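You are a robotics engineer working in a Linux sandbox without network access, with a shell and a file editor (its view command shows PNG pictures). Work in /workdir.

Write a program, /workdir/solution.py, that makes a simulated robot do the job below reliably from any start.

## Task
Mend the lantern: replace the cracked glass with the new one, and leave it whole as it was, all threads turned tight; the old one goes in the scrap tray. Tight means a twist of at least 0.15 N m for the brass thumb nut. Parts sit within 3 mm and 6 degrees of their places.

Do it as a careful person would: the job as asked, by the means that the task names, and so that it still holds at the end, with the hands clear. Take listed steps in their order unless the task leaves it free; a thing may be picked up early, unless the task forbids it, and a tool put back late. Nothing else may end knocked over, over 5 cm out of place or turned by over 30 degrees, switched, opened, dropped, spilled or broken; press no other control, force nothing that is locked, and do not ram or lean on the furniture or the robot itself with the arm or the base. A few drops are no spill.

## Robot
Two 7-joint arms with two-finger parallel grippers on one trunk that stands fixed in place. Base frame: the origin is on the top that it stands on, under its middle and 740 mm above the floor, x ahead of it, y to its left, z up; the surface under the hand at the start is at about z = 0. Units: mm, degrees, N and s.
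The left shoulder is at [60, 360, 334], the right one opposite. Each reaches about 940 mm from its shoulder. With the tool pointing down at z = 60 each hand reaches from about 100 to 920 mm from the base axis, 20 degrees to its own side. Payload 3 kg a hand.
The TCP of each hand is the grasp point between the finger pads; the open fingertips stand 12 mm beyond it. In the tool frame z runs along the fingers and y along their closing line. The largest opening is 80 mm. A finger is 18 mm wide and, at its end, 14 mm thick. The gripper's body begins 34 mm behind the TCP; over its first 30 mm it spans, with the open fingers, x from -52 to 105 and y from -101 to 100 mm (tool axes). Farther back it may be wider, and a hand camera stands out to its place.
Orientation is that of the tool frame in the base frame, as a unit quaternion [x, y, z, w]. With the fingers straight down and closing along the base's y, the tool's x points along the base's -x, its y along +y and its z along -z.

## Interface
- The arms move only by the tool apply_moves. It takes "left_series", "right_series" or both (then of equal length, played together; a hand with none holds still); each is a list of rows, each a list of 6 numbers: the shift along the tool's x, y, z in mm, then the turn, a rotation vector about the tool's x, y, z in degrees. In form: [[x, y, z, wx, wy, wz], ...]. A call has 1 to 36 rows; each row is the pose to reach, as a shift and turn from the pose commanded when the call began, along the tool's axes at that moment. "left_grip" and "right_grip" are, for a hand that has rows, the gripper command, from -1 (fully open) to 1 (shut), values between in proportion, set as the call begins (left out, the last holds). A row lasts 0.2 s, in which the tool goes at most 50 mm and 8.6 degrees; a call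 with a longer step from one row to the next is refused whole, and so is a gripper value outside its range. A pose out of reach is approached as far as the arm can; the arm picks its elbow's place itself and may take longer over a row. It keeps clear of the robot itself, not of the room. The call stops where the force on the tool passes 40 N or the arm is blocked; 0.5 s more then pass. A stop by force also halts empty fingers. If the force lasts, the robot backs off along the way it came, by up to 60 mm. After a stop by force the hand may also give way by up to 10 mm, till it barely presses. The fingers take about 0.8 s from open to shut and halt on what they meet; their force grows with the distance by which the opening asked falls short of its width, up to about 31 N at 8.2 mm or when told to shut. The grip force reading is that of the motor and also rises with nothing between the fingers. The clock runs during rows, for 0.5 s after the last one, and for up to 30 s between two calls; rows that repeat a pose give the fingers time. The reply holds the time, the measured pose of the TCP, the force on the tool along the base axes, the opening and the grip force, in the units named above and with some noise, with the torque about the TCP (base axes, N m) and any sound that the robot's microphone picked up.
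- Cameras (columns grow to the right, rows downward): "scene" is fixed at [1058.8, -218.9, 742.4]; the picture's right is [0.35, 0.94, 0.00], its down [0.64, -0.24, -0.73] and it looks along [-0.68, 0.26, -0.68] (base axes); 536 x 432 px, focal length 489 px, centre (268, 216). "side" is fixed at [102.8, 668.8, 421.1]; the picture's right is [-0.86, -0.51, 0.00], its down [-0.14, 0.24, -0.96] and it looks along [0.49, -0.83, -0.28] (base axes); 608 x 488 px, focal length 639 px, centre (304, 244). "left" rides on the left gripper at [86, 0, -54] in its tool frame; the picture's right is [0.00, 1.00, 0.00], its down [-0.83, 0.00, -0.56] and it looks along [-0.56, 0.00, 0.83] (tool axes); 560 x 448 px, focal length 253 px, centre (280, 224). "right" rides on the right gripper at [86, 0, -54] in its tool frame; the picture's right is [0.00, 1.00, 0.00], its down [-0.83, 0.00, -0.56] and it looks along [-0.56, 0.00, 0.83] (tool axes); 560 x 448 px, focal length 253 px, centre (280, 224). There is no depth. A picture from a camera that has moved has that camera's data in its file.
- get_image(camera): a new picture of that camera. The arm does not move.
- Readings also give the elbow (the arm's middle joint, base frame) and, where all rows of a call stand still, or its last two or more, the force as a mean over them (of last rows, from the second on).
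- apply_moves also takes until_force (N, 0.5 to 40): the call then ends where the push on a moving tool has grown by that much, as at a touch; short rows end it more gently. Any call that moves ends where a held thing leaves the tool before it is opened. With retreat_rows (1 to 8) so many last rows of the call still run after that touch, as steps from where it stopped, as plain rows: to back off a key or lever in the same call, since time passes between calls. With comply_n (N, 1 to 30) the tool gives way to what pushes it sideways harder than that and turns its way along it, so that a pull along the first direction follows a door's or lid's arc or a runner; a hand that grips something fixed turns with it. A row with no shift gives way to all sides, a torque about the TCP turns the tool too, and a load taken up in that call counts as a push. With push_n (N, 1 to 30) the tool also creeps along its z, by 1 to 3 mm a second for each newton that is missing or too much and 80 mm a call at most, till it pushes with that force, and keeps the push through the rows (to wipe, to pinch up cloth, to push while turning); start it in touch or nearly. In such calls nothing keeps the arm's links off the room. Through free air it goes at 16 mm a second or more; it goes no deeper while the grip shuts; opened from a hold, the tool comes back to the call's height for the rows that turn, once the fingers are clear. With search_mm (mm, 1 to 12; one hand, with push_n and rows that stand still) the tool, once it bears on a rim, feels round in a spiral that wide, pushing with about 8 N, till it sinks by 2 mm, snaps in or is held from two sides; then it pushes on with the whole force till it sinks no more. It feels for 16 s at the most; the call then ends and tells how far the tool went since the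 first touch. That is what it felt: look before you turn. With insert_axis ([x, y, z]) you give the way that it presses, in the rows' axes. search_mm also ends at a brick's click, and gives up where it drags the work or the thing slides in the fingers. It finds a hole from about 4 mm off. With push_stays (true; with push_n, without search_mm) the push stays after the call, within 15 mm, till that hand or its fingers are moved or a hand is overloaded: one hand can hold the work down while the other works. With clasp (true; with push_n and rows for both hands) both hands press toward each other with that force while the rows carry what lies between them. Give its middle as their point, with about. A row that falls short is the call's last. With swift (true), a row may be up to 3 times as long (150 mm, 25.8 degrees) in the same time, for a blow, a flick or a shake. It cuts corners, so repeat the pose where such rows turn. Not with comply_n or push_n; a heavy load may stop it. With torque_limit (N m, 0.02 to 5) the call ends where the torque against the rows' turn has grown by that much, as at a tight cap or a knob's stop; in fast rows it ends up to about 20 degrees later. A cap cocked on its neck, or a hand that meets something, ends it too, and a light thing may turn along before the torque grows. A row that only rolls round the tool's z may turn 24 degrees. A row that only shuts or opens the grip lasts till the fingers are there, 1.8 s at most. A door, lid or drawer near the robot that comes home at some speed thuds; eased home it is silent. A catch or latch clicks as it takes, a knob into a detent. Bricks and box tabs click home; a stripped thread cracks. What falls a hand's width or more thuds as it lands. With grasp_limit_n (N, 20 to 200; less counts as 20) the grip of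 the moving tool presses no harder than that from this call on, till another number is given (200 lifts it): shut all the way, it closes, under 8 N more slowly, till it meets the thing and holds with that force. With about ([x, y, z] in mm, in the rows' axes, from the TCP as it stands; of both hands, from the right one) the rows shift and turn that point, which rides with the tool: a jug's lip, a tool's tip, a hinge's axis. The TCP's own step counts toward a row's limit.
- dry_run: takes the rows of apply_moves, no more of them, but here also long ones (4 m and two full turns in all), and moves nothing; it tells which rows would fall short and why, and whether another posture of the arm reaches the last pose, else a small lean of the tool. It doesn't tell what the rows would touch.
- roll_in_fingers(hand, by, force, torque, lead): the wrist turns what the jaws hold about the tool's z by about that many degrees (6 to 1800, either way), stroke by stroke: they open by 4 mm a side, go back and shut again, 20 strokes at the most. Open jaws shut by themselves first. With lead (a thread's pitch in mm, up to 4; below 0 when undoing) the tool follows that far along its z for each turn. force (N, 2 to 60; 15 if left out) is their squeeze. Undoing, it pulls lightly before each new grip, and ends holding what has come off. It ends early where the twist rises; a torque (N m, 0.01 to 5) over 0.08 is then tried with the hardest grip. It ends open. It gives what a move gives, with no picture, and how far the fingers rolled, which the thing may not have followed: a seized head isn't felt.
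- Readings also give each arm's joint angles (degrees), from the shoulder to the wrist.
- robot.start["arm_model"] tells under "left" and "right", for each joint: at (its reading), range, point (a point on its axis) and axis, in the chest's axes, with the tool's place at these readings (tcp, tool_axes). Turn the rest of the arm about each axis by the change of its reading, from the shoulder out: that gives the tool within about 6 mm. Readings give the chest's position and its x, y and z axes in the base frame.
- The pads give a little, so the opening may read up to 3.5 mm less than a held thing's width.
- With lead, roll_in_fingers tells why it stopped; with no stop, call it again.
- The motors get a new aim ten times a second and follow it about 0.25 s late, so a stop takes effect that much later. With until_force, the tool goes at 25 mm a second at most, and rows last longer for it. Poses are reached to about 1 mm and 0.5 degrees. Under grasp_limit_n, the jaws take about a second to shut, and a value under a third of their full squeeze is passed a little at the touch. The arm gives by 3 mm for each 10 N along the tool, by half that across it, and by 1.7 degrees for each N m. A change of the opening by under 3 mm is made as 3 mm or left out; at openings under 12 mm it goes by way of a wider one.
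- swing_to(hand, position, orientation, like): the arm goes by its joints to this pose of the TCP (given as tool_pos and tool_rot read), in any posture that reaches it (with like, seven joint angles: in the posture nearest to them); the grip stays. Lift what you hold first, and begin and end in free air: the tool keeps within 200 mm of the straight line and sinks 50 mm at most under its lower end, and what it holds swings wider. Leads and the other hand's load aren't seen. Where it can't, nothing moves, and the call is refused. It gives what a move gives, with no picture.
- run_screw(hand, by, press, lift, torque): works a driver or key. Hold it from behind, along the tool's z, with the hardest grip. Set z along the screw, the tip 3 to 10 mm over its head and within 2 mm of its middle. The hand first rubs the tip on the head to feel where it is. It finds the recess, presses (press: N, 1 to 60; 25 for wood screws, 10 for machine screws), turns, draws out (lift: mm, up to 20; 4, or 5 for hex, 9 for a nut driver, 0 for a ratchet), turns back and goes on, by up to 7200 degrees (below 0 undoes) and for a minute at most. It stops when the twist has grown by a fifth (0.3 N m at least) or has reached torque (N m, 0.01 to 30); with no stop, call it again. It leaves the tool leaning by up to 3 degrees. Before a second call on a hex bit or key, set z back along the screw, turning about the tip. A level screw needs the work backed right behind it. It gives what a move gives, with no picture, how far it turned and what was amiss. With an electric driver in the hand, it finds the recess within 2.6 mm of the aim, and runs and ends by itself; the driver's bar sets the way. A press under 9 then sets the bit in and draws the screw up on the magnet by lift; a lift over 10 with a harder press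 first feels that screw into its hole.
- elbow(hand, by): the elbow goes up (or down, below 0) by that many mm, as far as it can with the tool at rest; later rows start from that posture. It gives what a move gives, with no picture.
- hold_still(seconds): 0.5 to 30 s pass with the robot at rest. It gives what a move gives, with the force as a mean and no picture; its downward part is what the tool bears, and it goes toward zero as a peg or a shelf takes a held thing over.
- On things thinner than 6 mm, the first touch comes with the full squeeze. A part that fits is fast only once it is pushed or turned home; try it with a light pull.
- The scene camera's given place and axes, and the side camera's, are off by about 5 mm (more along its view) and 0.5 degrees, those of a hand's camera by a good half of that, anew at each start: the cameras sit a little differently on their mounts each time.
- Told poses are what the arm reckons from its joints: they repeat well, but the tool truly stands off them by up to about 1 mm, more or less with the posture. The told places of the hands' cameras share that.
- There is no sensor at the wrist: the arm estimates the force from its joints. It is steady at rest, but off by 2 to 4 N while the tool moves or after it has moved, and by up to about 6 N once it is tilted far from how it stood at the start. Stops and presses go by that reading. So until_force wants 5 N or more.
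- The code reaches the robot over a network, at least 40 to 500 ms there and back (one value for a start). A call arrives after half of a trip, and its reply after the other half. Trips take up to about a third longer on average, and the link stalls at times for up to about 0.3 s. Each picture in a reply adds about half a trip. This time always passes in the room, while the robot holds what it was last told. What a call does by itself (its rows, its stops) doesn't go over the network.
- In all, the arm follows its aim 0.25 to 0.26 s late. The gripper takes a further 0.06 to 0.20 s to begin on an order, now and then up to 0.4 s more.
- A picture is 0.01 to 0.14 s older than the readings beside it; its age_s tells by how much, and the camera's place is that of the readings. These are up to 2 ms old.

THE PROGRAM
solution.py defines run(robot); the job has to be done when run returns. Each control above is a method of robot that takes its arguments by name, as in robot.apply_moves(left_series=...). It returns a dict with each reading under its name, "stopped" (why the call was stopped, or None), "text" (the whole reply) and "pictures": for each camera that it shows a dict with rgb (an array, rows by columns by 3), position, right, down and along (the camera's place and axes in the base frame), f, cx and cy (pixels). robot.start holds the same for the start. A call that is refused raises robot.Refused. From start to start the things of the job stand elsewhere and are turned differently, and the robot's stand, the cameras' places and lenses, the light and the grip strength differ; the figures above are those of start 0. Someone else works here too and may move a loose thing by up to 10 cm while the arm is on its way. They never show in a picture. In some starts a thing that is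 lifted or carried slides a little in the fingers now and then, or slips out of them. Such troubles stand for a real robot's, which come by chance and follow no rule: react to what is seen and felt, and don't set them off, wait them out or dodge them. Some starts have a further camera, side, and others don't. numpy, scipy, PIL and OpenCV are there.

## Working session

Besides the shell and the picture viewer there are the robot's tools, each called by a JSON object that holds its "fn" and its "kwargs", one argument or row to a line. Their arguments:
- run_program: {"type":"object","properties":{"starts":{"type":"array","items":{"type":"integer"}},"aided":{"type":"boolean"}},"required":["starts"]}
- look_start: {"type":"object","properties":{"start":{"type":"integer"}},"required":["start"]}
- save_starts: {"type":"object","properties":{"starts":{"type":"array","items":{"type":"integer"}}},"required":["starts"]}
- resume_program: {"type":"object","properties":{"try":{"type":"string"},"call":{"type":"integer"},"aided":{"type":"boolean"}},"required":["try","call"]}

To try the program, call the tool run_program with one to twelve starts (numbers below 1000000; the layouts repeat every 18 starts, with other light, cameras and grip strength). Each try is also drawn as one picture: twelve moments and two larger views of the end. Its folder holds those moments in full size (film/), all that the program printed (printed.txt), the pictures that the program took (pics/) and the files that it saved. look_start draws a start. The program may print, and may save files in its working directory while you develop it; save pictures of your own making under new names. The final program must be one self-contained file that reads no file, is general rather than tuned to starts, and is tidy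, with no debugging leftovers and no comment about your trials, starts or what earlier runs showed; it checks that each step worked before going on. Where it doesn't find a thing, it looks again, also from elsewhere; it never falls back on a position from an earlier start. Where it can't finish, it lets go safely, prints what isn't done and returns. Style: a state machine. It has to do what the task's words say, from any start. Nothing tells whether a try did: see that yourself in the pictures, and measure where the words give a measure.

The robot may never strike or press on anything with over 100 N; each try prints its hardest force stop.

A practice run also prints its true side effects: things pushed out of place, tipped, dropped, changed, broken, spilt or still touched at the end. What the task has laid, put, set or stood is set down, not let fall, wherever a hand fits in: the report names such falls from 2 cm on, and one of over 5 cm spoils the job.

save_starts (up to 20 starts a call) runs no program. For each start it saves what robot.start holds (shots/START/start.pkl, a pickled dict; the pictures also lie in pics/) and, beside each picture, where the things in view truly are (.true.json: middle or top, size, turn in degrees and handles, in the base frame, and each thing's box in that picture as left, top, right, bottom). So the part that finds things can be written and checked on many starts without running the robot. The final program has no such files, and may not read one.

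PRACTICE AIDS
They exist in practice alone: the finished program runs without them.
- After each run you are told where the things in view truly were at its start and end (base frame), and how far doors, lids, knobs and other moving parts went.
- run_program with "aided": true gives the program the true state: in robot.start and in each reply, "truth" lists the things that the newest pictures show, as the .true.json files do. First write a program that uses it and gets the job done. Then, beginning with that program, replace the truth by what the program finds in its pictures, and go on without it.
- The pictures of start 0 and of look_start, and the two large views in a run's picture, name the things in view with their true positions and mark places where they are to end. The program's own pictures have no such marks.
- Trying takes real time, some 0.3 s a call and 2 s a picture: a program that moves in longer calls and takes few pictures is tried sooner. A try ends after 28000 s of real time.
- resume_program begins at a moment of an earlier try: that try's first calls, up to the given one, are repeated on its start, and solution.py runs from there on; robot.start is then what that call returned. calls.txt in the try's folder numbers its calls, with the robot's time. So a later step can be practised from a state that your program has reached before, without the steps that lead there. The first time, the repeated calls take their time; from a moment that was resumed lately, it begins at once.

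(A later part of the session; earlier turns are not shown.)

View /tmp/m.png

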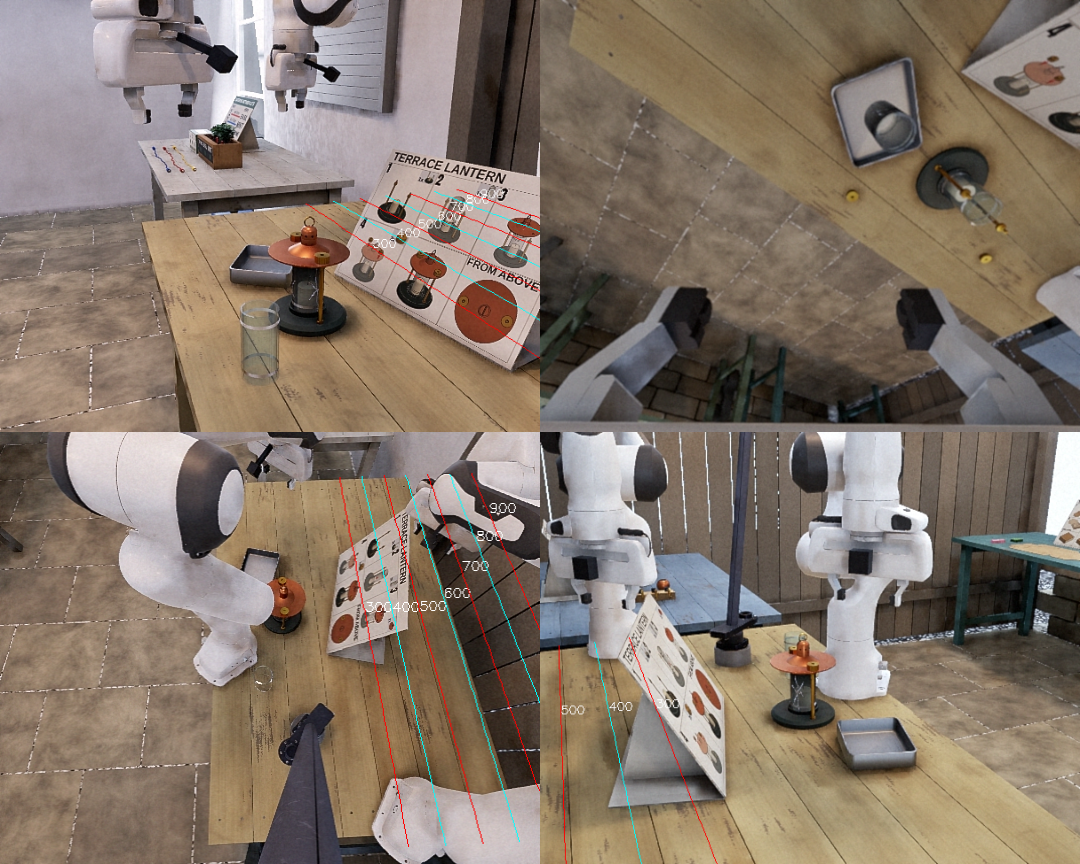

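```bash
cd /workdir; ls; wc -l dev/p*.py; cat dev/p0_head.py dev/p1_view.py
```

```text
dev
pics
runs
shots
solution.py
start0
v
   128 dev/p0_head.py
   310 dev/p1_view.py
   236 dev/p2_find.py
   283 dev/p3_arm.py
   380 dev/p4_place.py
   563 dev/p5_job.py
   123 dev/p9_dev.py
  2023 total
"""Mend the lantern: nuts off, roof off, old glass to the tray, new glass in, roof on, nuts tight.

Lengths are in mm and angles in degrees, in the base frame unless said otherwise.  The "yaw" of a
hand that points down is the direction in which its camera looks.
"""
import copy
import re
from collections import Counter, namedtuple
from enum import Enum

import cv2
import numpy as np
from scipy import ndimage
from scipy.spatial.transform import Rotation

# The parts.  A part's own frame has its origin in the middle of its underside.
FOOT_R, FOOT_EDGE, FOOT_H = 70.8, 10.0, 18.0
SEAT_R, SEAT_TOP, CANDLE_R, CANDLE_TOP = 33.0, 26.0, 18.0, 76.0
ROD_OFFSET, ROD_R, COLLAR_R, COLLAR_TOP, THREAD_TOP, ROD_TOP = 55.0, 3.0, 7.8, 128.0, 137.0, 142.0
ROOF_R, ROOF_T, ROOF_HOLE_R, CHIMNEY_R, CHIMNEY_TOP, ROOF_H = 70.8, 3.0, 4.1, 14.0, 47.0, 65.0
NUT_R, NUT_H, NUT_HOLE_R = 12.6, 12.0, 3.1
NUT_SEAT = COLLAR_TOP + ROOF_T
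GLASS_R, GLASS_BORE_R, GLASS_H, GLASS_BANDS = 28.0, 24.3, 110.0, ((15.0, 20.0), (91.4, 96.4))
TRAY_SIZE, TRAY_FLOOR, TRAY_H = (150.0, 130.0), 4.0, 35.0
LEAFLET_SIZE = (420.0, 148.0, 265.0)
MAST = ((0.0, 0.0, 20.0), (-140.0, 0.0, 750.0), 45.0)

UP = np.array([0.0, 0.0, 1.0])


# ---------------------------------------------------------------------------------- geometry

def wrap(angle):
    return (angle + 180.0) % 360.0 - 180.0


def heading(angle):
    """Level unit vector(s) at the given angle(s)."""
    a = np.radians(angle)
    return np.stack([np.cos(a), np.sin(a), np.zeros_like(a)], -1)


def bearing(vector):
    return np.degrees(np.arctan2(vector[..., 1], vector[..., 0]))


def length(vector):
    return np.linalg.norm(vector, axis=-1)


def unit(vector):
    return vector / np.maximum(length(vector), 1e-9)[..., None]


def dot(first, second):
    return (first * second).sum(-1, keepdims=True)


def at_height(point, z):
    return np.array([point[0], point[1], z], float)


def turn(rotation_vector):
    return Rotation.from_rotvec(rotation_vector, degrees=True).as_matrix()


def ring(radius, z, count, centre=(0.0, 0.0)):
    return at_height(centre, z) + radius * heading(np.arange(count) * 360.0 / count)


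def grid(centre, reach, step):
    """Points of a level square grid about a centre."""
    ticks = np.arange(-reach, reach + step / 2, step)
    x, y = np.meshgrid(ticks + centre[0], ticks + centre[1], indexing="ij")
    return np.stack([x.ravel(), y.ravel(), np.zeros(x.size)], -1)


class Pose:
    """A place and an orientation."""

    def __init__(self, place, axes=None):
        self.place = np.array(place, float)
        self.axes = np.eye(3) if axes is None else np.array(axes, float)

    @staticmethod
    def upright(place, yaw=0.0):
        return Pose(place, turn(yaw * UP))

    @staticmethod
    def tipped(place, axis):
        """The pose whose z is tipped over onto an axis."""
        return Pose(place, turn(np.degrees(np.arccos(np.clip(axis[2], -1, 1))) * unit(np.cross(UP, axis))))

    @staticmethod
    def downward(place, yaw, lean=0.0):
        """The pose of a hand that points down.  A lean over 0 raises its camera."""
        return Pose(place, turn(yaw * UP) @ np.diag([-1.0, 1.0, -1.0]) @ turn((0, lean, 0)))

    def __call__(self, points):
        return np.asarray(points) @ self.axes.T + self.place

    def __mul__(self, other):
        return Pose(self(other.place), self.axes @ other.axes)

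    def inverse(self):
        return Pose(-self.place @ self.axes, self.axes.T)

    def shifted(self, by):
        return Pose(self.place + by, self.axes)

    def raised(self, by):
        return self.shifted(by * UP)

    def backed(self, by):
        return self.shifted(-by * self.axes[:, 2])

    def turned(self, rotation_vector):
        """Turned about its own axes."""
        return Pose(self.place, self.axes @ turn(rotation_vector))

    @property
    def yaw(self):
        return float(bearing(self.axes[:, 1]) - 90.0)

    @property
    def tilt(self):
        return float(np.degrees(np.arccos(np.clip(self.axes[2, 2], -1, 1))))


# ---------------------------------------------------------------------------------- pictures

# Mixes of red, green and blue that are high on a material and low on what lies round it.
CHANNELS = {"brass": (0, 1, -1), "copper": (1, -1, 0), "not copper": (-1, 1, 0), "iron": (-1, 0, 0.5),
            "dark": (-0.5, -0.5, 0), "frost": (-0.5, 0, 1)}


def log_colour(rgb):
    """Redness, yellowness and brightness, as logarithms."""
    logs = np.log(cv2.GaussianBlur(rgb, (0, 0), 0.7) + 8.0)
    return np.dstack([logs[..., 0] - logs[..., 1], logs[..., 1] - logs[..., 2], logs.mean(-1)])


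def wood_colour(colours):
    """The commonest yellowish one of some colours: the table's, under a camera's cast."""
    counts, reds, yellows = np.histogram2d(colours[:, 0], colours[:, 1], (40, 30), ((-0.1, 0.3), (0.2, 0.5)))
    i, j = np.unravel_index(ndimage.gaussian_filter(counts, 1.5).argmax(), counts.shape)
    near = length(colours[:, :2] - [reds[i], yellows[j]]) < 0.04
    return np.median(colours[near], axis=0) if near.any() else np.array([0.13, 0.3, 5.0])


class Camera:
    """What is learnt about a camera: the error of its told mount, and the table's colour in it."""

    def __init__(self):
        self.mount = np.zeros(6)
        self.wood = None
        self.calibrated = False


class View:
    """A picture, with what hides things in it: the robot's limbs (two ends and a radius each), the hand
    that carries the camera, and that hand's load (clouds of points)."""

    def __init__(self, picture, camera, limbs=(), tool=None, opening=0.0, load=()):
        self.rgb = picture["rgb"].astype(np.float32)
        axes = np.array([picture["right"], picture["down"], picture["along"]]).T
        self.told = Pose(picture["position"], Rotation.from_matrix(axes).as_matrix())
        self.focal = picture["f"]
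        self.centre = np.array([picture["cx"], picture["cy"]]) - 0.5
        self.camera, self.limbs, self.tool, self.opening, self.load = camera, limbs, tool, opening, load
        self.maps = {}

    def showing_load(self):
        view = copy.copy(self)
        view.load, view.maps = (), {name: values for name, values in self.maps.items() if name != "open"}
        return view

    def eye(self, mount=None):
        mount = self.camera.mount if mount is None else mount
        return self.told * Pose(mount[:3], turn(mount[3:]))

    def project(self, points, mount=None):
        seen = self.eye(mount).inverse()(points)
        return seen[..., :2] / np.maximum(seen[..., 2:], 1e-3) * self.focal + self.centre

    def onto_plane(self, pixels, z):
        eye = self.eye()
        flat = (np.asarray(pixels, float) - self.centre) / self.focal
        rays = np.concatenate([flat, np.ones(flat.shape[:-1] + (1,))], -1) @ eye.axes.T
        return eye.place + rays * ((z - eye.place[2]) / np.minimum(rays[..., 2:], -1e-3))

    def map(self, name):
        if name not in self.maps:
            self.maps[name] = np.ascontiguousarray(self.make_map(name), np.float32)
        return self.maps[name]

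    def make_map(self, name):
        if name in CHANNELS:
            return cv2.GaussianBlur(self.rgb @ np.float32(CHANNELS[name]), (0, 0), 0.6)
        if name == "colour":
            colours = log_colour(self.rgb)
            return colours - (wood_colour(colours.reshape(-1, 3)) if self.camera.wood is None else self.camera.wood)
        if name == "open":
            return self.open_area()
        red, yellow, bright = np.moveaxis(self.map("colour"), -1, 0)
        if name == "is wood":
            return (abs(red - 0.01) < 0.08) & (abs(yellow - 0.03) < 0.1) & (bright > -0.9)
        if name == "is copper":
            return (red > 0.11) & (yellow < red + 0.15) & (yellow > -0.15)
        if name == "is smoky":
            return (bright < -0.5) & (red < 0.03)
        if name == "is brass":
            return (yellow > 0.3) & (yellow > red + 0.2)
        if name == "is dark":
            return (bright < -0.45) & (red < 0.0) & (yellow < -0.1)
        if name == "is grey":
            return (yellow < -0.19) & (red < 0.02)
        if name == "is paper":
            return (yellow < -0.17) & (red < 0.02) & (bright > -0.3)
        if name == "streak":
            blue = np.log(self.map("frost").clip(-20) + 80.0)
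            hat = cv2.morphologyEx(blue, cv2.MORPH_TOPHAT, cv2.getStructuringElement(cv2.MORPH_ELLIPSE, (9, 9)))
            return cv2.GaussianBlur(np.clip(hat / 0.25, 0.0, 1.0), (0, 0), 1.2)
        raise KeyError(name)

    def open_area(self):
        """One where the picture is not hidden by the robot."""
        ball = np.r_[ring(1.0, 0.0, 8), ring(0.7, 0.7, 6), ring(0.7, -0.7, 6)]
        bodies = [(np.linspace(start, end, 4)[:, None] + radius * ball).reshape(-1, 3) for start, end, radius in self.limbs]
        if self.tool is not None:
            gap, slack = self.opening / 2, 0.5 if self.camera.calibrated else 6.0
            boxes = [((-9, 9), (side * gap, side * (gap + 14)), (-10, 12)) for side in (-1, 1)]
            boxes += [((-11, 11), (side * (gap + 4), side * (gap + 30)), (-45, -10)) for side in (-1, 1)]
            boxes += [((-30, 22), (-100, 100), (-50, -36))]
            for box in boxes:
                spans = [(min(span) - slack, max(span) + slack) for span in box]
                bodies.append(self.tool(np.stack(np.meshgrid(*spans), -1).reshape(-1, 3)))
        area = np.zeros(self.rgb.shape[:2], np.uint8)
        area[2:-2, 2:-2] = 1
        for points in bodies + list(self.load):
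            points = points[self.eye().inverse()(points)[:, 2] > 10.0]
            if len(points):
                cv2.fillConvexPoly(area, cv2.convexHull(self.project(points).astype(np.int32)), 0)
        return area

    def read(self, name, pixels, method=cv2.INTER_LINEAR):
        """A map's values at pixels (an array of any shape by 2); zero outside the picture."""
        count = int(np.prod(pixels.shape[:-1]))
        flat = np.zeros((-(-count // 1024) * 1024, 2), np.float32)
        flat[:count] = pixels.reshape(-1, 2).clip(-99, 9999)
        values = cv2.remap(self.map(name), flat.reshape(-1, 1024, 2), None, method)
        return values.ravel()[:count].reshape(pixels.shape[:-1])


def learn_wood(views, place):
    """Takes the table's colour from round a place on it, in views of one camera.  Farther off, the floor may pass for it."""
    colours = []
    for view in views:
        pixels = view.project(grid(place, 160.0, 5.0))
        columns, rows = pixels[view.read("open", pixels) > 0.99].astype(int).T
        colours.append(log_colour(view.rgb)[rows, columns])
        view.maps = {}
    if sum(map(len, colours)) > 500:
        views[0].camera.wood = wood_colour(np.concatenate(colours))


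def share(views, name, points):
    """For each row of points: the mean of a map over those in sight, and what part of them is in sight."""
    total = sightings = 0.0
    for view in views:
        pixels = view.project(points)
        in_sight = view.read("open", pixels)
        total = total + view.read(name, pixels) * in_sight
        sightings = sightings + in_sight
    seen = np.minimum(sightings, 1.0).mean(-1)
    return (total / np.maximum(sightings, 1.0)).mean(-1) / np.maximum(seen, 0.4), seen


# ---------------------------------------------------------------------------------- fitting outlines

# An edge belongs to an upright cylinder: its outline round both ends ("rim") or its two sides
# ("wall"), with the channel higher inside; or a stripe of any colour round its wall ("band") or on
# its top ("lip").  A solid hides what lies behind it.  A shape is taken as seen when, in each
# channel, the share of the edges in sight that match is enough; its last edge must be in sight.
Edge = namedtuple("Edge", "kind channel x radius bottom top count")
Solid = namedtuple("Solid", "x radius bottom top")
Shape = namedtuple("Shape", "edges solids enough")
Matches = namedtuple("Matches", "points pixels normals found slack channels")
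Fit = namedtuple("Fit", "pose support good")

NUT = Shape([Edge("rim", "change", 0, NUT_R, 0, NUT_H, 32), Edge("rim", "change", 0, NUT_R, NUT_H, NUT_H, 48),
             Edge("rim", "dark", 0, NUT_HOLE_R, NUT_H, NUT_H, 16)], [], 0.68)
ROD_TIP = Shape([Edge("wall", "brass", 0, ROD_R, NUT_SEAT + 2, ROD_TOP - 3, 24)], [], 0.6)
ROOF = Shape([Edge("rim", "copper", 0, ROOF_R, 0, ROOF_T, 90)]
             + [Edge("rim", "not copper", x, ROOF_HOLE_R, ROOF_T, ROOF_T, 20) for x in (-ROD_OFFSET, ROD_OFFSET)],
             [Solid(0, CHIMNEY_R + 1, 10, CHIMNEY_TOP), Solid(0, 9, CHIMNEY_TOP, ROOF_H), Solid(0, 24, 5, 10)], 0.4)
ROOF_RIM = Shape(ROOF.edges[:1], [], 0.5)
GLASS = Shape([Edge("band", "any", 0, GLASS_R, low, high, 48) for low, high in GLASS_BANDS]
              + [Edge("lip", "any", 0, GLASS_R, GLASS_H, GLASS_H, 48)], [], 0.42)


def lantern_shape(roof, nuts, glass):
    """The lantern with or without roof and glass.  nuts gives for each rod the height of its nut, or None."""
    edges, solids = [Edge("rim", "iron", 0, FOOT_R, 0, FOOT_EDGE, 72)], [Solid(0, CANDLE_R + 2, FOOT_H, CANDLE_TOP)]
    if glass:
        solids.append(Solid(0, GLASS_R + 2, FOOT_H, COLLAR_TOP))
    if roof:
        solids += [Solid(s.x, s.radius, s.bottom + COLLAR_TOP, s.top + COLLAR_TOP) for s in ROOF.solids]
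        solids.append(Solid(0, ROOF_R + 2, COLLAR_TOP, NUT_SEAT - 1))
    if nuts == [NUT_SEAT, NUT_SEAT]:
        edges.append(Edge("rim", "copper", 0, ROOF_R, COLLAR_TOP, NUT_SEAT, 60))
    for x, z in zip((ROD_OFFSET, -ROD_OFFSET), nuts):
        if z is not None:
            edges.append(Edge("rim", "brass", x, NUT_R, z + NUT_H, z + NUT_H, 40))
        elif roof:
            edges.append(ROD_TIP.edges[0]._replace(x=x))
        else:
            edges.append(Edge("rim", "brass", x, COLLAR_R, COLLAR_TOP, COLLAR_TOP, 40))
            solids.append(Solid(x, ROD_R + 0.5, COLLAR_TOP + 1, ROD_TOP))
    return Shape(edges, solids, 0.35)


def outline(edge, eye):
    """Points of an edge as seen from an eye, with tangents and the way outward (a stripe's half width)."""
    centre, angles = np.array([edge.x, 0.0, 0.0]), np.arange(edge.count) * 360.0 / edge.count
    if edge.kind == "wall":
        graze = np.degrees(np.arccos(min(edge.radius / length((eye - centre)[:2]), 1.0)))
        radial = heading(bearing(eye - centre) + graze * np.resize([1, -1], edge.count))
        heights = np.linspace(edge.bottom, edge.top, edge.count)[:, None] * UP
        return centre + edge.radius * radial + heights, np.tile(UP, (edge.count, 1)), radial
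    radial = heading(angles)
    base, tangent = centre + edge.radius * radial, np.cross(UP, radial)
    if edge.kind == "rim":
        facing = ((eye - base) * radial).sum(-1) > 0
        return base + np.where(facing, edge.bottom, edge.top)[:, None] * UP, tangent, radial
    half = ((edge.top - edge.bottom) * UP + (edge.kind == "lip") * (GLASS_R - GLASS_BORE_R) * radial) / 2
    return base + edge.top * UP - half, tangent, half


def hidden(points, eye, solids):
    behind = np.zeros(len(points), bool)
    rise = eye[2] - points[:, 2]
    for solid in solids:
        for z in np.linspace(solid.bottom, solid.top, 6):
            part = (z - points[:, 2]) / np.where(abs(rise) < 1e-6, 1e-6, rise)
            crossing = points + part[:, None] * (eye - points)
            behind |= (part > 0) & (part < 1) & (np.hypot(crossing[:, 0] - solid.x, crossing[:, 1]) < solid.radius)
    return behind


def edge_strength(view, edge, places, normals, widths):
    """How much an edge shows at places in a picture (points by steps by 2)."""
    def fall(name, at):
        return (view.read(name, at - 0.8 * normals[:, None], cv2.INTER_CUBIC)
                - view.read(name, at + 0.8 * normals[:, None], cv2.INTER_CUBIC))
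    if edge.channel == "change":
        return length(np.stack([fall(name, places) for name in ("brass", "copper", "dark")], -1))
    if edge.channel != "any":
        return fall(edge.channel, places)
    half = (normals * np.maximum(widths, 1.2)[:, None])[:, None]
    first, second = (np.stack([fall(name, places + side * half) for name in ("dark", "frost")], -1) for side in (-1, 1))
    return (length(first - second) - 0.7 * length(first + second)) / 2


def find_edges(view, shape, pose, mount, reach):
    """Looks across the expected edges for the real ones."""
    eye = pose.inverse()(view.eye(mount).place)
    steps = np.arange(-reach - 0.5, reach + 0.51, 0.5)
    results = []
    for edge in shape.edges:
        points, tangent, outward = outline(edge, eye)
        pixels = view.project(pose(points), mount)
        along = view.project(pose(points + 0.1 * tangent), mount) - pixels
        normals = along[:, ::-1] * [1, -1] / np.maximum(length(along), 1e-9)[:, None]
        out = ((view.project(pose(points + outward), mount) - pixels) * normals).sum(-1)
        normals *= np.sign(out)[:, None]
        keep = (view.read("open", pixels) > 0.99) & ~hidden(points, eye, shape.solids)
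        keep &= abs(out) > (0.6 if edge.channel == "any" else 0.1)
        if not keep.any():
            continue
        points, pixels, normals = points[keep], pixels[keep], normals[keep]
        strength = edge_strength(view, edge, pixels[:, None] + steps[:, None] * normals[:, None], normals, abs(out[keep]))
        peak = (strength[:, 1:-1] * np.exp(-0.5 * (steps[1:-1] / reach) ** 2)).argmax(-1) + 1
        before, top, after = (strength[np.arange(len(peak)), peak + k] for k in (-1, 0, 1))
        offset = steps[peak] + (0.25 * (before - after) / np.minimum(before - 2 * top + after, -1e-6)).clip(-0.5, 0.5)
        found = (top > 5.0) & (top >= 0.93 * np.maximum(before, after))
        slack = np.maximum(0.6 * view.focal / length(points - eye), 1.0)
        results.append((points, pixels + offset[:, None] * normals, normals, found, slack, [edge.channel] * len(found)))
    return Matches(*[np.concatenate(column) for column in zip(*results)]) if results else None


def fit(views, shape, pose, freedom, reach=8.0, camera=None):
    """Moves a pose till the shape's edges lie on those in the views.

    freedom says how far the pose may be off: three shifts and three turns along the part's own axes.
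    With a camera, its mount is fitted too.
    """
    spread = np.r_[freedom, [10.0] * 3 + [1.0] * 3 if camera else [0.0] * 6]
    free = np.flatnonzero(spread)
    values = np.r_[np.zeros(6), camera.mount if camera else np.zeros(6)]

    def unpack(v):
        return pose * Pose(v[:3], turn(v[3:6])), v[6:] if camera else None

    def misses(v, sights):
        moved, mount = unpack(v)
        return np.concatenate([((view.project(moved(m.points), mount) - m.pixels) * m.normals).sum(-1) for view, m in sights])

    for width in (reach, reach, max(reach / 2, 2.5), max(reach / 4, 2.5), 2.5):
        sights = [(view, find_edges(view, shape, *unpack(values), width)) for view in views]
        sights = [sight for sight in sights if sight[1]]
        if not sights:
            return Fit(pose, 0.0, False)
        found = np.concatenate([m.found for _, m in sights])
        for softness in (1.0, 0.6, 0.3, 0.2):
            miss = misses(values, sights)
            slopes = np.stack([(misses(values + 0.01 * np.eye(12)[k], sights) - miss) / 0.01 for k in free], -1)
            weighted = slopes.T * (found / (1.0 + (miss / (softness * width)) ** 2))
            prior = 1.0 / spread[free] ** 2
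            values[free] -= np.linalg.solve(weighted @ slopes + np.diag(prior), weighted @ miss + prior * values[free])
    match = found & (abs(misses(values, sights)) < np.concatenate([m.slack for _, m in sights]))
    channels = np.concatenate([m.channels for _, m in sights])
    support = min([match[channels == name].mean() for name in set(channels) if (channels == name).sum() >= 10], default=0.0)
    good = (support >= shape.enough and len(match) >= 0.2 * sum(edge.count for edge in shape.edges)
            and (channels == shape.edges[-1].channel).sum() >= 10)
    if camera and good:
        camera.mount, camera.calibrated = values[6:], True
    return Fit(unpack(values)[0], float(support), good)


def best_fit(views, shape, poses, freedom, reach=8.0):
    return max((fit(views, shape, pose, freedom, reach) for pose in poses), key=lambda result: (result.good, result.support))


STANDING = (20, 20, 0, 0, 0, 0)
STANDING_TURNED = (20, 20, 0, 0, 0, 20)
UPRIGHT = (10, 10, 10, 0, 0, 0)
ANYHOW = (10, 10, 10, 10, 10, 0)
```

```bash
cd /workdir; cat dev/p2_find.py
```

```text
# ---------------------------------------------------------------------------------- finding things

WORK_CENTRE, WORK_REACH = np.array([350.0, 0.0, 0.0]), 700.0


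def best_place(score, centre, reach, step, yaws=(0.0,), allowed=None):
    """The allowed upright pose with the highest score(places, yaw): on a grid, then on a finer one."""
    best = (0.0, at_height(centre, 0), 0.0)
    places, yaw_step = grid(centre, reach, step), (yaws[1] - yaws[0] if len(yaws) > 1 else 0.0)
    for _ in range(2):
        places = places[allowed(places)] if allowed else places
        for yaw in yaws if len(places) else ():
            values = score(places, yaw)
            if values.max() > best[0]:
                best = (float(values.max()), places[values.argmax()], float(yaw))
        places = grid(best[1], step, step / 4)
        yaws = np.unique(best[2] + yaw_step * np.linspace(-1, 1, 9))
    return Pose.upright(best[1], best[2]), best[0]


def toward_eye(view, places, radius, z, angles):
    """Points round each place, at the given angles from the side that faces the camera."""
    return places[:, None] + radius * heading(bearing(view.eye().place - places)[:, None] + angles) + z * UP


def find_lantern(views, centre=WORK_CENTRE, reach=WORK_REACH):
    """The closed lantern: a copper disc of the roof's size with the dark foot showing beneath it."""
    def score(places, _):
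        total = 0.0
        for view in views:
            inside = share([view], "is copper", places[:, None] + ring(58, NUT_SEAT, 20))[0]
            outside = share([view], "is copper", places[:, None] + ring(90, NUT_SEAT, 20))[0]
            foot = share([view], "is dark", toward_eye(view, places, 62, 12, np.linspace(-40, 40, 6)))[0]
            total = total + (inside - outside).clip(0) * (0.25 + 0.75 * foot)
        return total
    return best_place(score, centre, reach, 10.0)


def find_foot(views, centre, reach):
    """The lantern in any state, by its dark foot with the table round it."""
    def score(places, _):
        total = 0.0
        for view in views:
            side = np.linspace(-70, 70, 12)
            inside = share([view], "is dark", toward_eye(view, places, 64, 12, side))[0]
            outside = share([view], "is dark", toward_eye(view, places, 82, 0, side))[0]
            total = total + (inside - outside).clip(0)
        return total / len(views)
    return best_place(score, centre, reach, 6.0)


def find_rod_line(views, place):
    """The yaw (of two opposite ones) at which both nuts show on the closed lantern."""
    yaws = np.arange(0.0, 180.0, 1.0)
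    patch = np.concatenate([ring(radius, NUT_SEAT + NUT_H, 6) for radius in (3.5, 7.0)])
    values = sum(share(views, "is brass", at_height(place, 0) + side * ROD_OFFSET * heading(yaws)[:, None] + patch)[0]
                 for side in (-1, 1))
    return float(yaws[ndimage.gaussian_filter1d(values, 2.0, mode="wrap").argmax()])


def rectangle(half_x, half_y, z, count):
    """Points along the sides of a rectangle, short of its corners."""
    t, one = np.linspace(-0.8, 0.8, count), np.ones(count)
    sides = np.concatenate([np.c_[t, one], np.c_[t, -one], np.c_[one, t], np.c_[-one, t]])
    return np.c_[sides * [half_x, half_y], np.full(len(sides), z)]


def find_tray(views, centre, reach, allowed):
    """A grey rectangle of the tray's size with the table round it."""
    x, y = TRAY_SIZE[0] / 2, TRAY_SIZE[1] / 2
    inside = np.r_[rectangle(x - 9, y - 9, TRAY_H, 4), rectangle(x / 2, y / 2, 20, 2)]
    outside = np.r_[rectangle(x + 12, y + 12, TRAY_H, 4), rectangle(x + 12, y + 12, 0, 4)]

    def score(places, yaw):
        spin = Pose.upright(np.zeros(3), yaw)
        grey, seen = share(views, "is grey", places[:, None] + spin(inside))
        return grey * share(views, "is wood", places[:, None] + spin(outside))[0] * seen
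    return best_place(score, centre, reach, 14.0, np.arange(0.0, 180.0, 20.0), allowed)


def find_leaflet(views, lantern, table):
    """The leaning sheet, by its white border and the table before it but not under it.  It faces along its own -y."""
    width, depth, height = LEAFLET_SIZE

    def face(across, up):
        across, up = np.broadcast_arrays(across, up)
        return np.stack([across * width / 2, (up - 0.5) * depth, up * height], -1)

    along, rising = np.linspace(-0.9, 0.9, 8), np.linspace(0.1, 0.9, 5)
    inside = np.r_[face(along, 0.05), face(-0.93, rising), face(0.93, rising), face(along[::2], 0.5)]
    before = face(along, 0.0) - [0, 14, 0]
    beside = np.r_[face(-1.08, rising), face(1.08, rising)]
    under = rectangle(width / 2 - 12, depth / 2 - 12, 0, 8)

    def score(places, yaw):
        spin = Pose.upright(np.zeros(3), yaw)
        fronts = [view for view in views if (view.eye().place - lantern.place) @ spin([0, -height, depth]) > 0]
        faces_lantern = (lantern.place - places) @ spin.axes[:, 1] < -depth / 2 - FOOT_R
        values = np.zeros(len(places))
        if fronts and faces_lantern.any():
            chosen = places[faces_lantern, None]
            white, seen = share(fronts, "is paper", chosen + spin(inside))
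            values[faces_lantern] = ((white - 0.6 * share(fronts, "is paper", chosen + spin(beside))[0]).clip(0)
                                     * share(fronts, "is wood", chosen + spin(before))[0] * seen
                                     * (1 - table.bare(chosen + spin(under)).mean(-1)) ** 2)
        return values
    return best_place(score, lantern.place, 420.0, 12.0, np.arange(0.0, 360.0, 5.0))


# A loose part is found by a cylinder, its body.  score(view, middles, axes) tells how well guesses at the
# body's middle and axis fit a view, and how much of each is in sight.  tilts are those to try, 0 first.
Body = namedtuple("Body", "radius height score tilts step")


def silhouette(view, middles, axes, radius, height):
    """Points inside the outlines of cylinders, and points close round them."""
    angles, gap = np.radians(np.arange(15.0, 360.0, 30.0))[:, None], 3.0 + radius / 8
    rays = unit(middles - view.eye().place)
    across = unit(np.cross(rays, axes))
    outward = across * np.cos(angles) + np.cross(rays, across) * np.sin(angles)
    along = dot(outward, axes)
    rim = height / 2 * (3 * along).clip(-1, 1) * axes + radius * unit(outward - along * axes)
    return (middles + np.concatenate([0.45 * rim, 0.85 * rim], 1),
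            middles + np.concatenate([rim + gap / 2 * outward, rim + 2 * gap * outward], 1))


def metal_body(name, radius, height, tilts, step):
    """A body of one metal.  Paper round it speaks for a mere picture of it on the leaflet."""
    def score(view, middles, axes):
        inside, outside = silhouette(view, middles, axes, radius, height)
        value, seen = share([view], name, inside)
        return value - share([view], name, outside)[0] - 0.6 * share([view], "is paper", outside)[0], seen
    return Body(radius, height, score, tilts, step)


def pale_rings(view, middles, axes, rings):
    """A score for a glass by thin pale rings: each by its distance from the middle toward the eye, and its arc."""
    rays = unit(middles - view.eye().place)
    axes = -axes * np.sign(dot(rays, axes))
    near = -unit(rays - dot(rays, axes) * axes)
    on, beside = [], []
    for offset, radius, arc in rings:
        angles = np.radians(np.linspace(-arc, arc, 10))[:, None]
        radial = near * np.cos(angles) + np.cross(axes, near) * np.sin(angles)
        on.append(middles + offset * axes + radius * radial)
        beside.append(middles + (offset - 9) * axes + (radius + 8) * radial)
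    streak, seen = share([view], "streak", np.concatenate(on, 1))
    return streak - share([view], "streak", np.concatenate(beside, 1))[0], seen


def clear_glass(view, middles, axes):
    band = np.mean(GLASS_BANDS[1]) - GLASS_H / 2
    value, seen = pale_rings(view, middles, axes, ((-band, GLASS_R, 80), (band, GLASS_R, 80), (GLASS_H / 2, GLASS_R - 2, 160)))
    paper = share([view], "is paper", silhouette(view, middles, axes, GLASS_R, GLASS_H)[1][:, 12:])[0]
    return 1.8 * value * (1 - 0.8 * paper), seen


def smoky_glass(view, middles, axes):
    inside, outside = silhouette(view, middles, axes, GLASS_R, GLASS_H)
    value, seen = share([view], "is smoky", inside)
    lip = pale_rings(view, middles, axes, ((GLASS_H / 2, GLASS_R - 2, 160),))[0]
    return 0.8 * (value - share([view], "is smoky", outside)[0]) + 0.6 * lip, seen


NUT_BODY = metal_body("is brass", NUT_R, NUT_H, (0, 90), 6.0)
ROOF_BODY = metal_body("is copper", ROOF_R, ROOF_T, (0, 15, 42, 42, 42, 70), 12.0)
NEW_BODY = Body(GLASS_R, GLASS_H, clear_glass, (0, 30, 65, 90, 90, 90, 90), 5.0)
OLD_BODY = Body(GLASS_R, GLASS_H, smoky_glass, (0, 30, 65, 90, 90, 90, 90), 9.0)


def find_body(views, body, places, supports, allowed, standing):
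    """Likely poses of a body with their scores, the best first: guessed at the places, then improved step by step.

    supports are the heights of what it may lie on at each place; standing keeps it upright on the table.
    """
    def resting(axes):
        return body.radius * length(axes[..., :2]) + body.height / 2 * abs(axes[..., 2])

    def rate(middles, axes):
        sights = np.array([body.score(view, middles[:, None], axes[:, None]) for view in views])
        return (sights[:, 0] * sights[:, 1]).sum(0) / np.maximum(sights[:, 1].sum(0), 0.6 * len(views)) * allowed(middles)

    chance, guesses = np.random.default_rng(0), []
    for tilt in np.radians(body.tilts[:1] if standing else body.tilts):
        axes = np.sin(tilt) * heading(chance.uniform(0, 360, len(places))) + np.cos(tilt) * UP
        heights = resting(axes) + (not standing) * supports * chance.uniform(-1, 2, len(places)).clip(0, 1)
        middles = places + heights[:, None] * UP
        values = rate(middles, axes)
        guesses += [(middles[i], axes[i]) for i in np.argsort(-values)[:40 if standing else 14]]
    middles, axes = np.swapaxes(guesses, 0, 1)
    for spread in (1.0, 0.7, 0.5, 0.35, 0.25, 0.15, 0.1):
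        steps = chance.normal(0, spread, (2, len(middles), 24, 3)) * (np.arange(24) > 0)[:, None]
        axes = unit(axes[:, None] + (not standing) * 0.2 * steps[0])
        middles = middles[:, None] + body.step * steps[1] * (1, 1, not standing)
        middles[..., 2] = np.maximum(middles[..., 2], resting(axes))
        values = rate(middles.reshape(-1, 3), axes.reshape(-1, 3)).reshape(-1, 24)
        best = np.arange(len(values)), values.argmax(-1)
        middles, axes, values = middles[best], axes[best], values[best]
    found = []
    for i in np.argsort(-values):
        if all(length(middles[i] - pose(body.height / 2 * UP)) > body.radius for pose, _ in found):
            found.append((Pose.tipped(middles[i], axes[i] * np.sign(axes[i, 2])).backed(body.height / 2), float(values[i])))
    return found


class TableMap:
    """Where the views show bare table, and how far each place is from anything else."""
    REACH, STEP = 600.0, 5.0

    def __init__(self, views, centre):
        self.corner = centre[:2] - self.REACH
        places = grid(centre, self.REACH, self.STEP)
        side = int(round(np.sqrt(len(places))))
        self.places = places.reshape(side, side, 3)
        votes = sum(ndimage.uniform_filter(share([view], "is wood", places[:, None])[0].reshape(side, side), 5) > 0.55
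                    for view in views)
        self.wood = ndimage.binary_opening(votes >= min(2, len(views)), iterations=3)
        labels, count = ndimage.label(self.wood)
        if count:
            self.wood = labels == np.bincount(labels[self.wood]).argmax()
        hull = np.zeros((side, side), np.uint8)
        if self.wood.any():
            cv2.fillConvexPoly(hull, cv2.convexHull(np.argwhere(self.wood)[:, ::-1].astype(np.int32)), 1)
        self.to_edge = ndimage.distance_transform_edt(np.pad(hull, 1))[1:-1, 1:-1] * self.STEP

    def lookup(self, table, places):
        cells = np.round((np.asarray(places)[..., :2] - self.corner) / self.STEP).astype(int).clip(0, len(table) - 1)
        return table[cells[..., 0], cells[..., 1]]

    def edge_distance(self, places):
        return self.lookup(self.to_edge, places)

    def bare(self, places):
        return self.lookup(self.wood, places)
```

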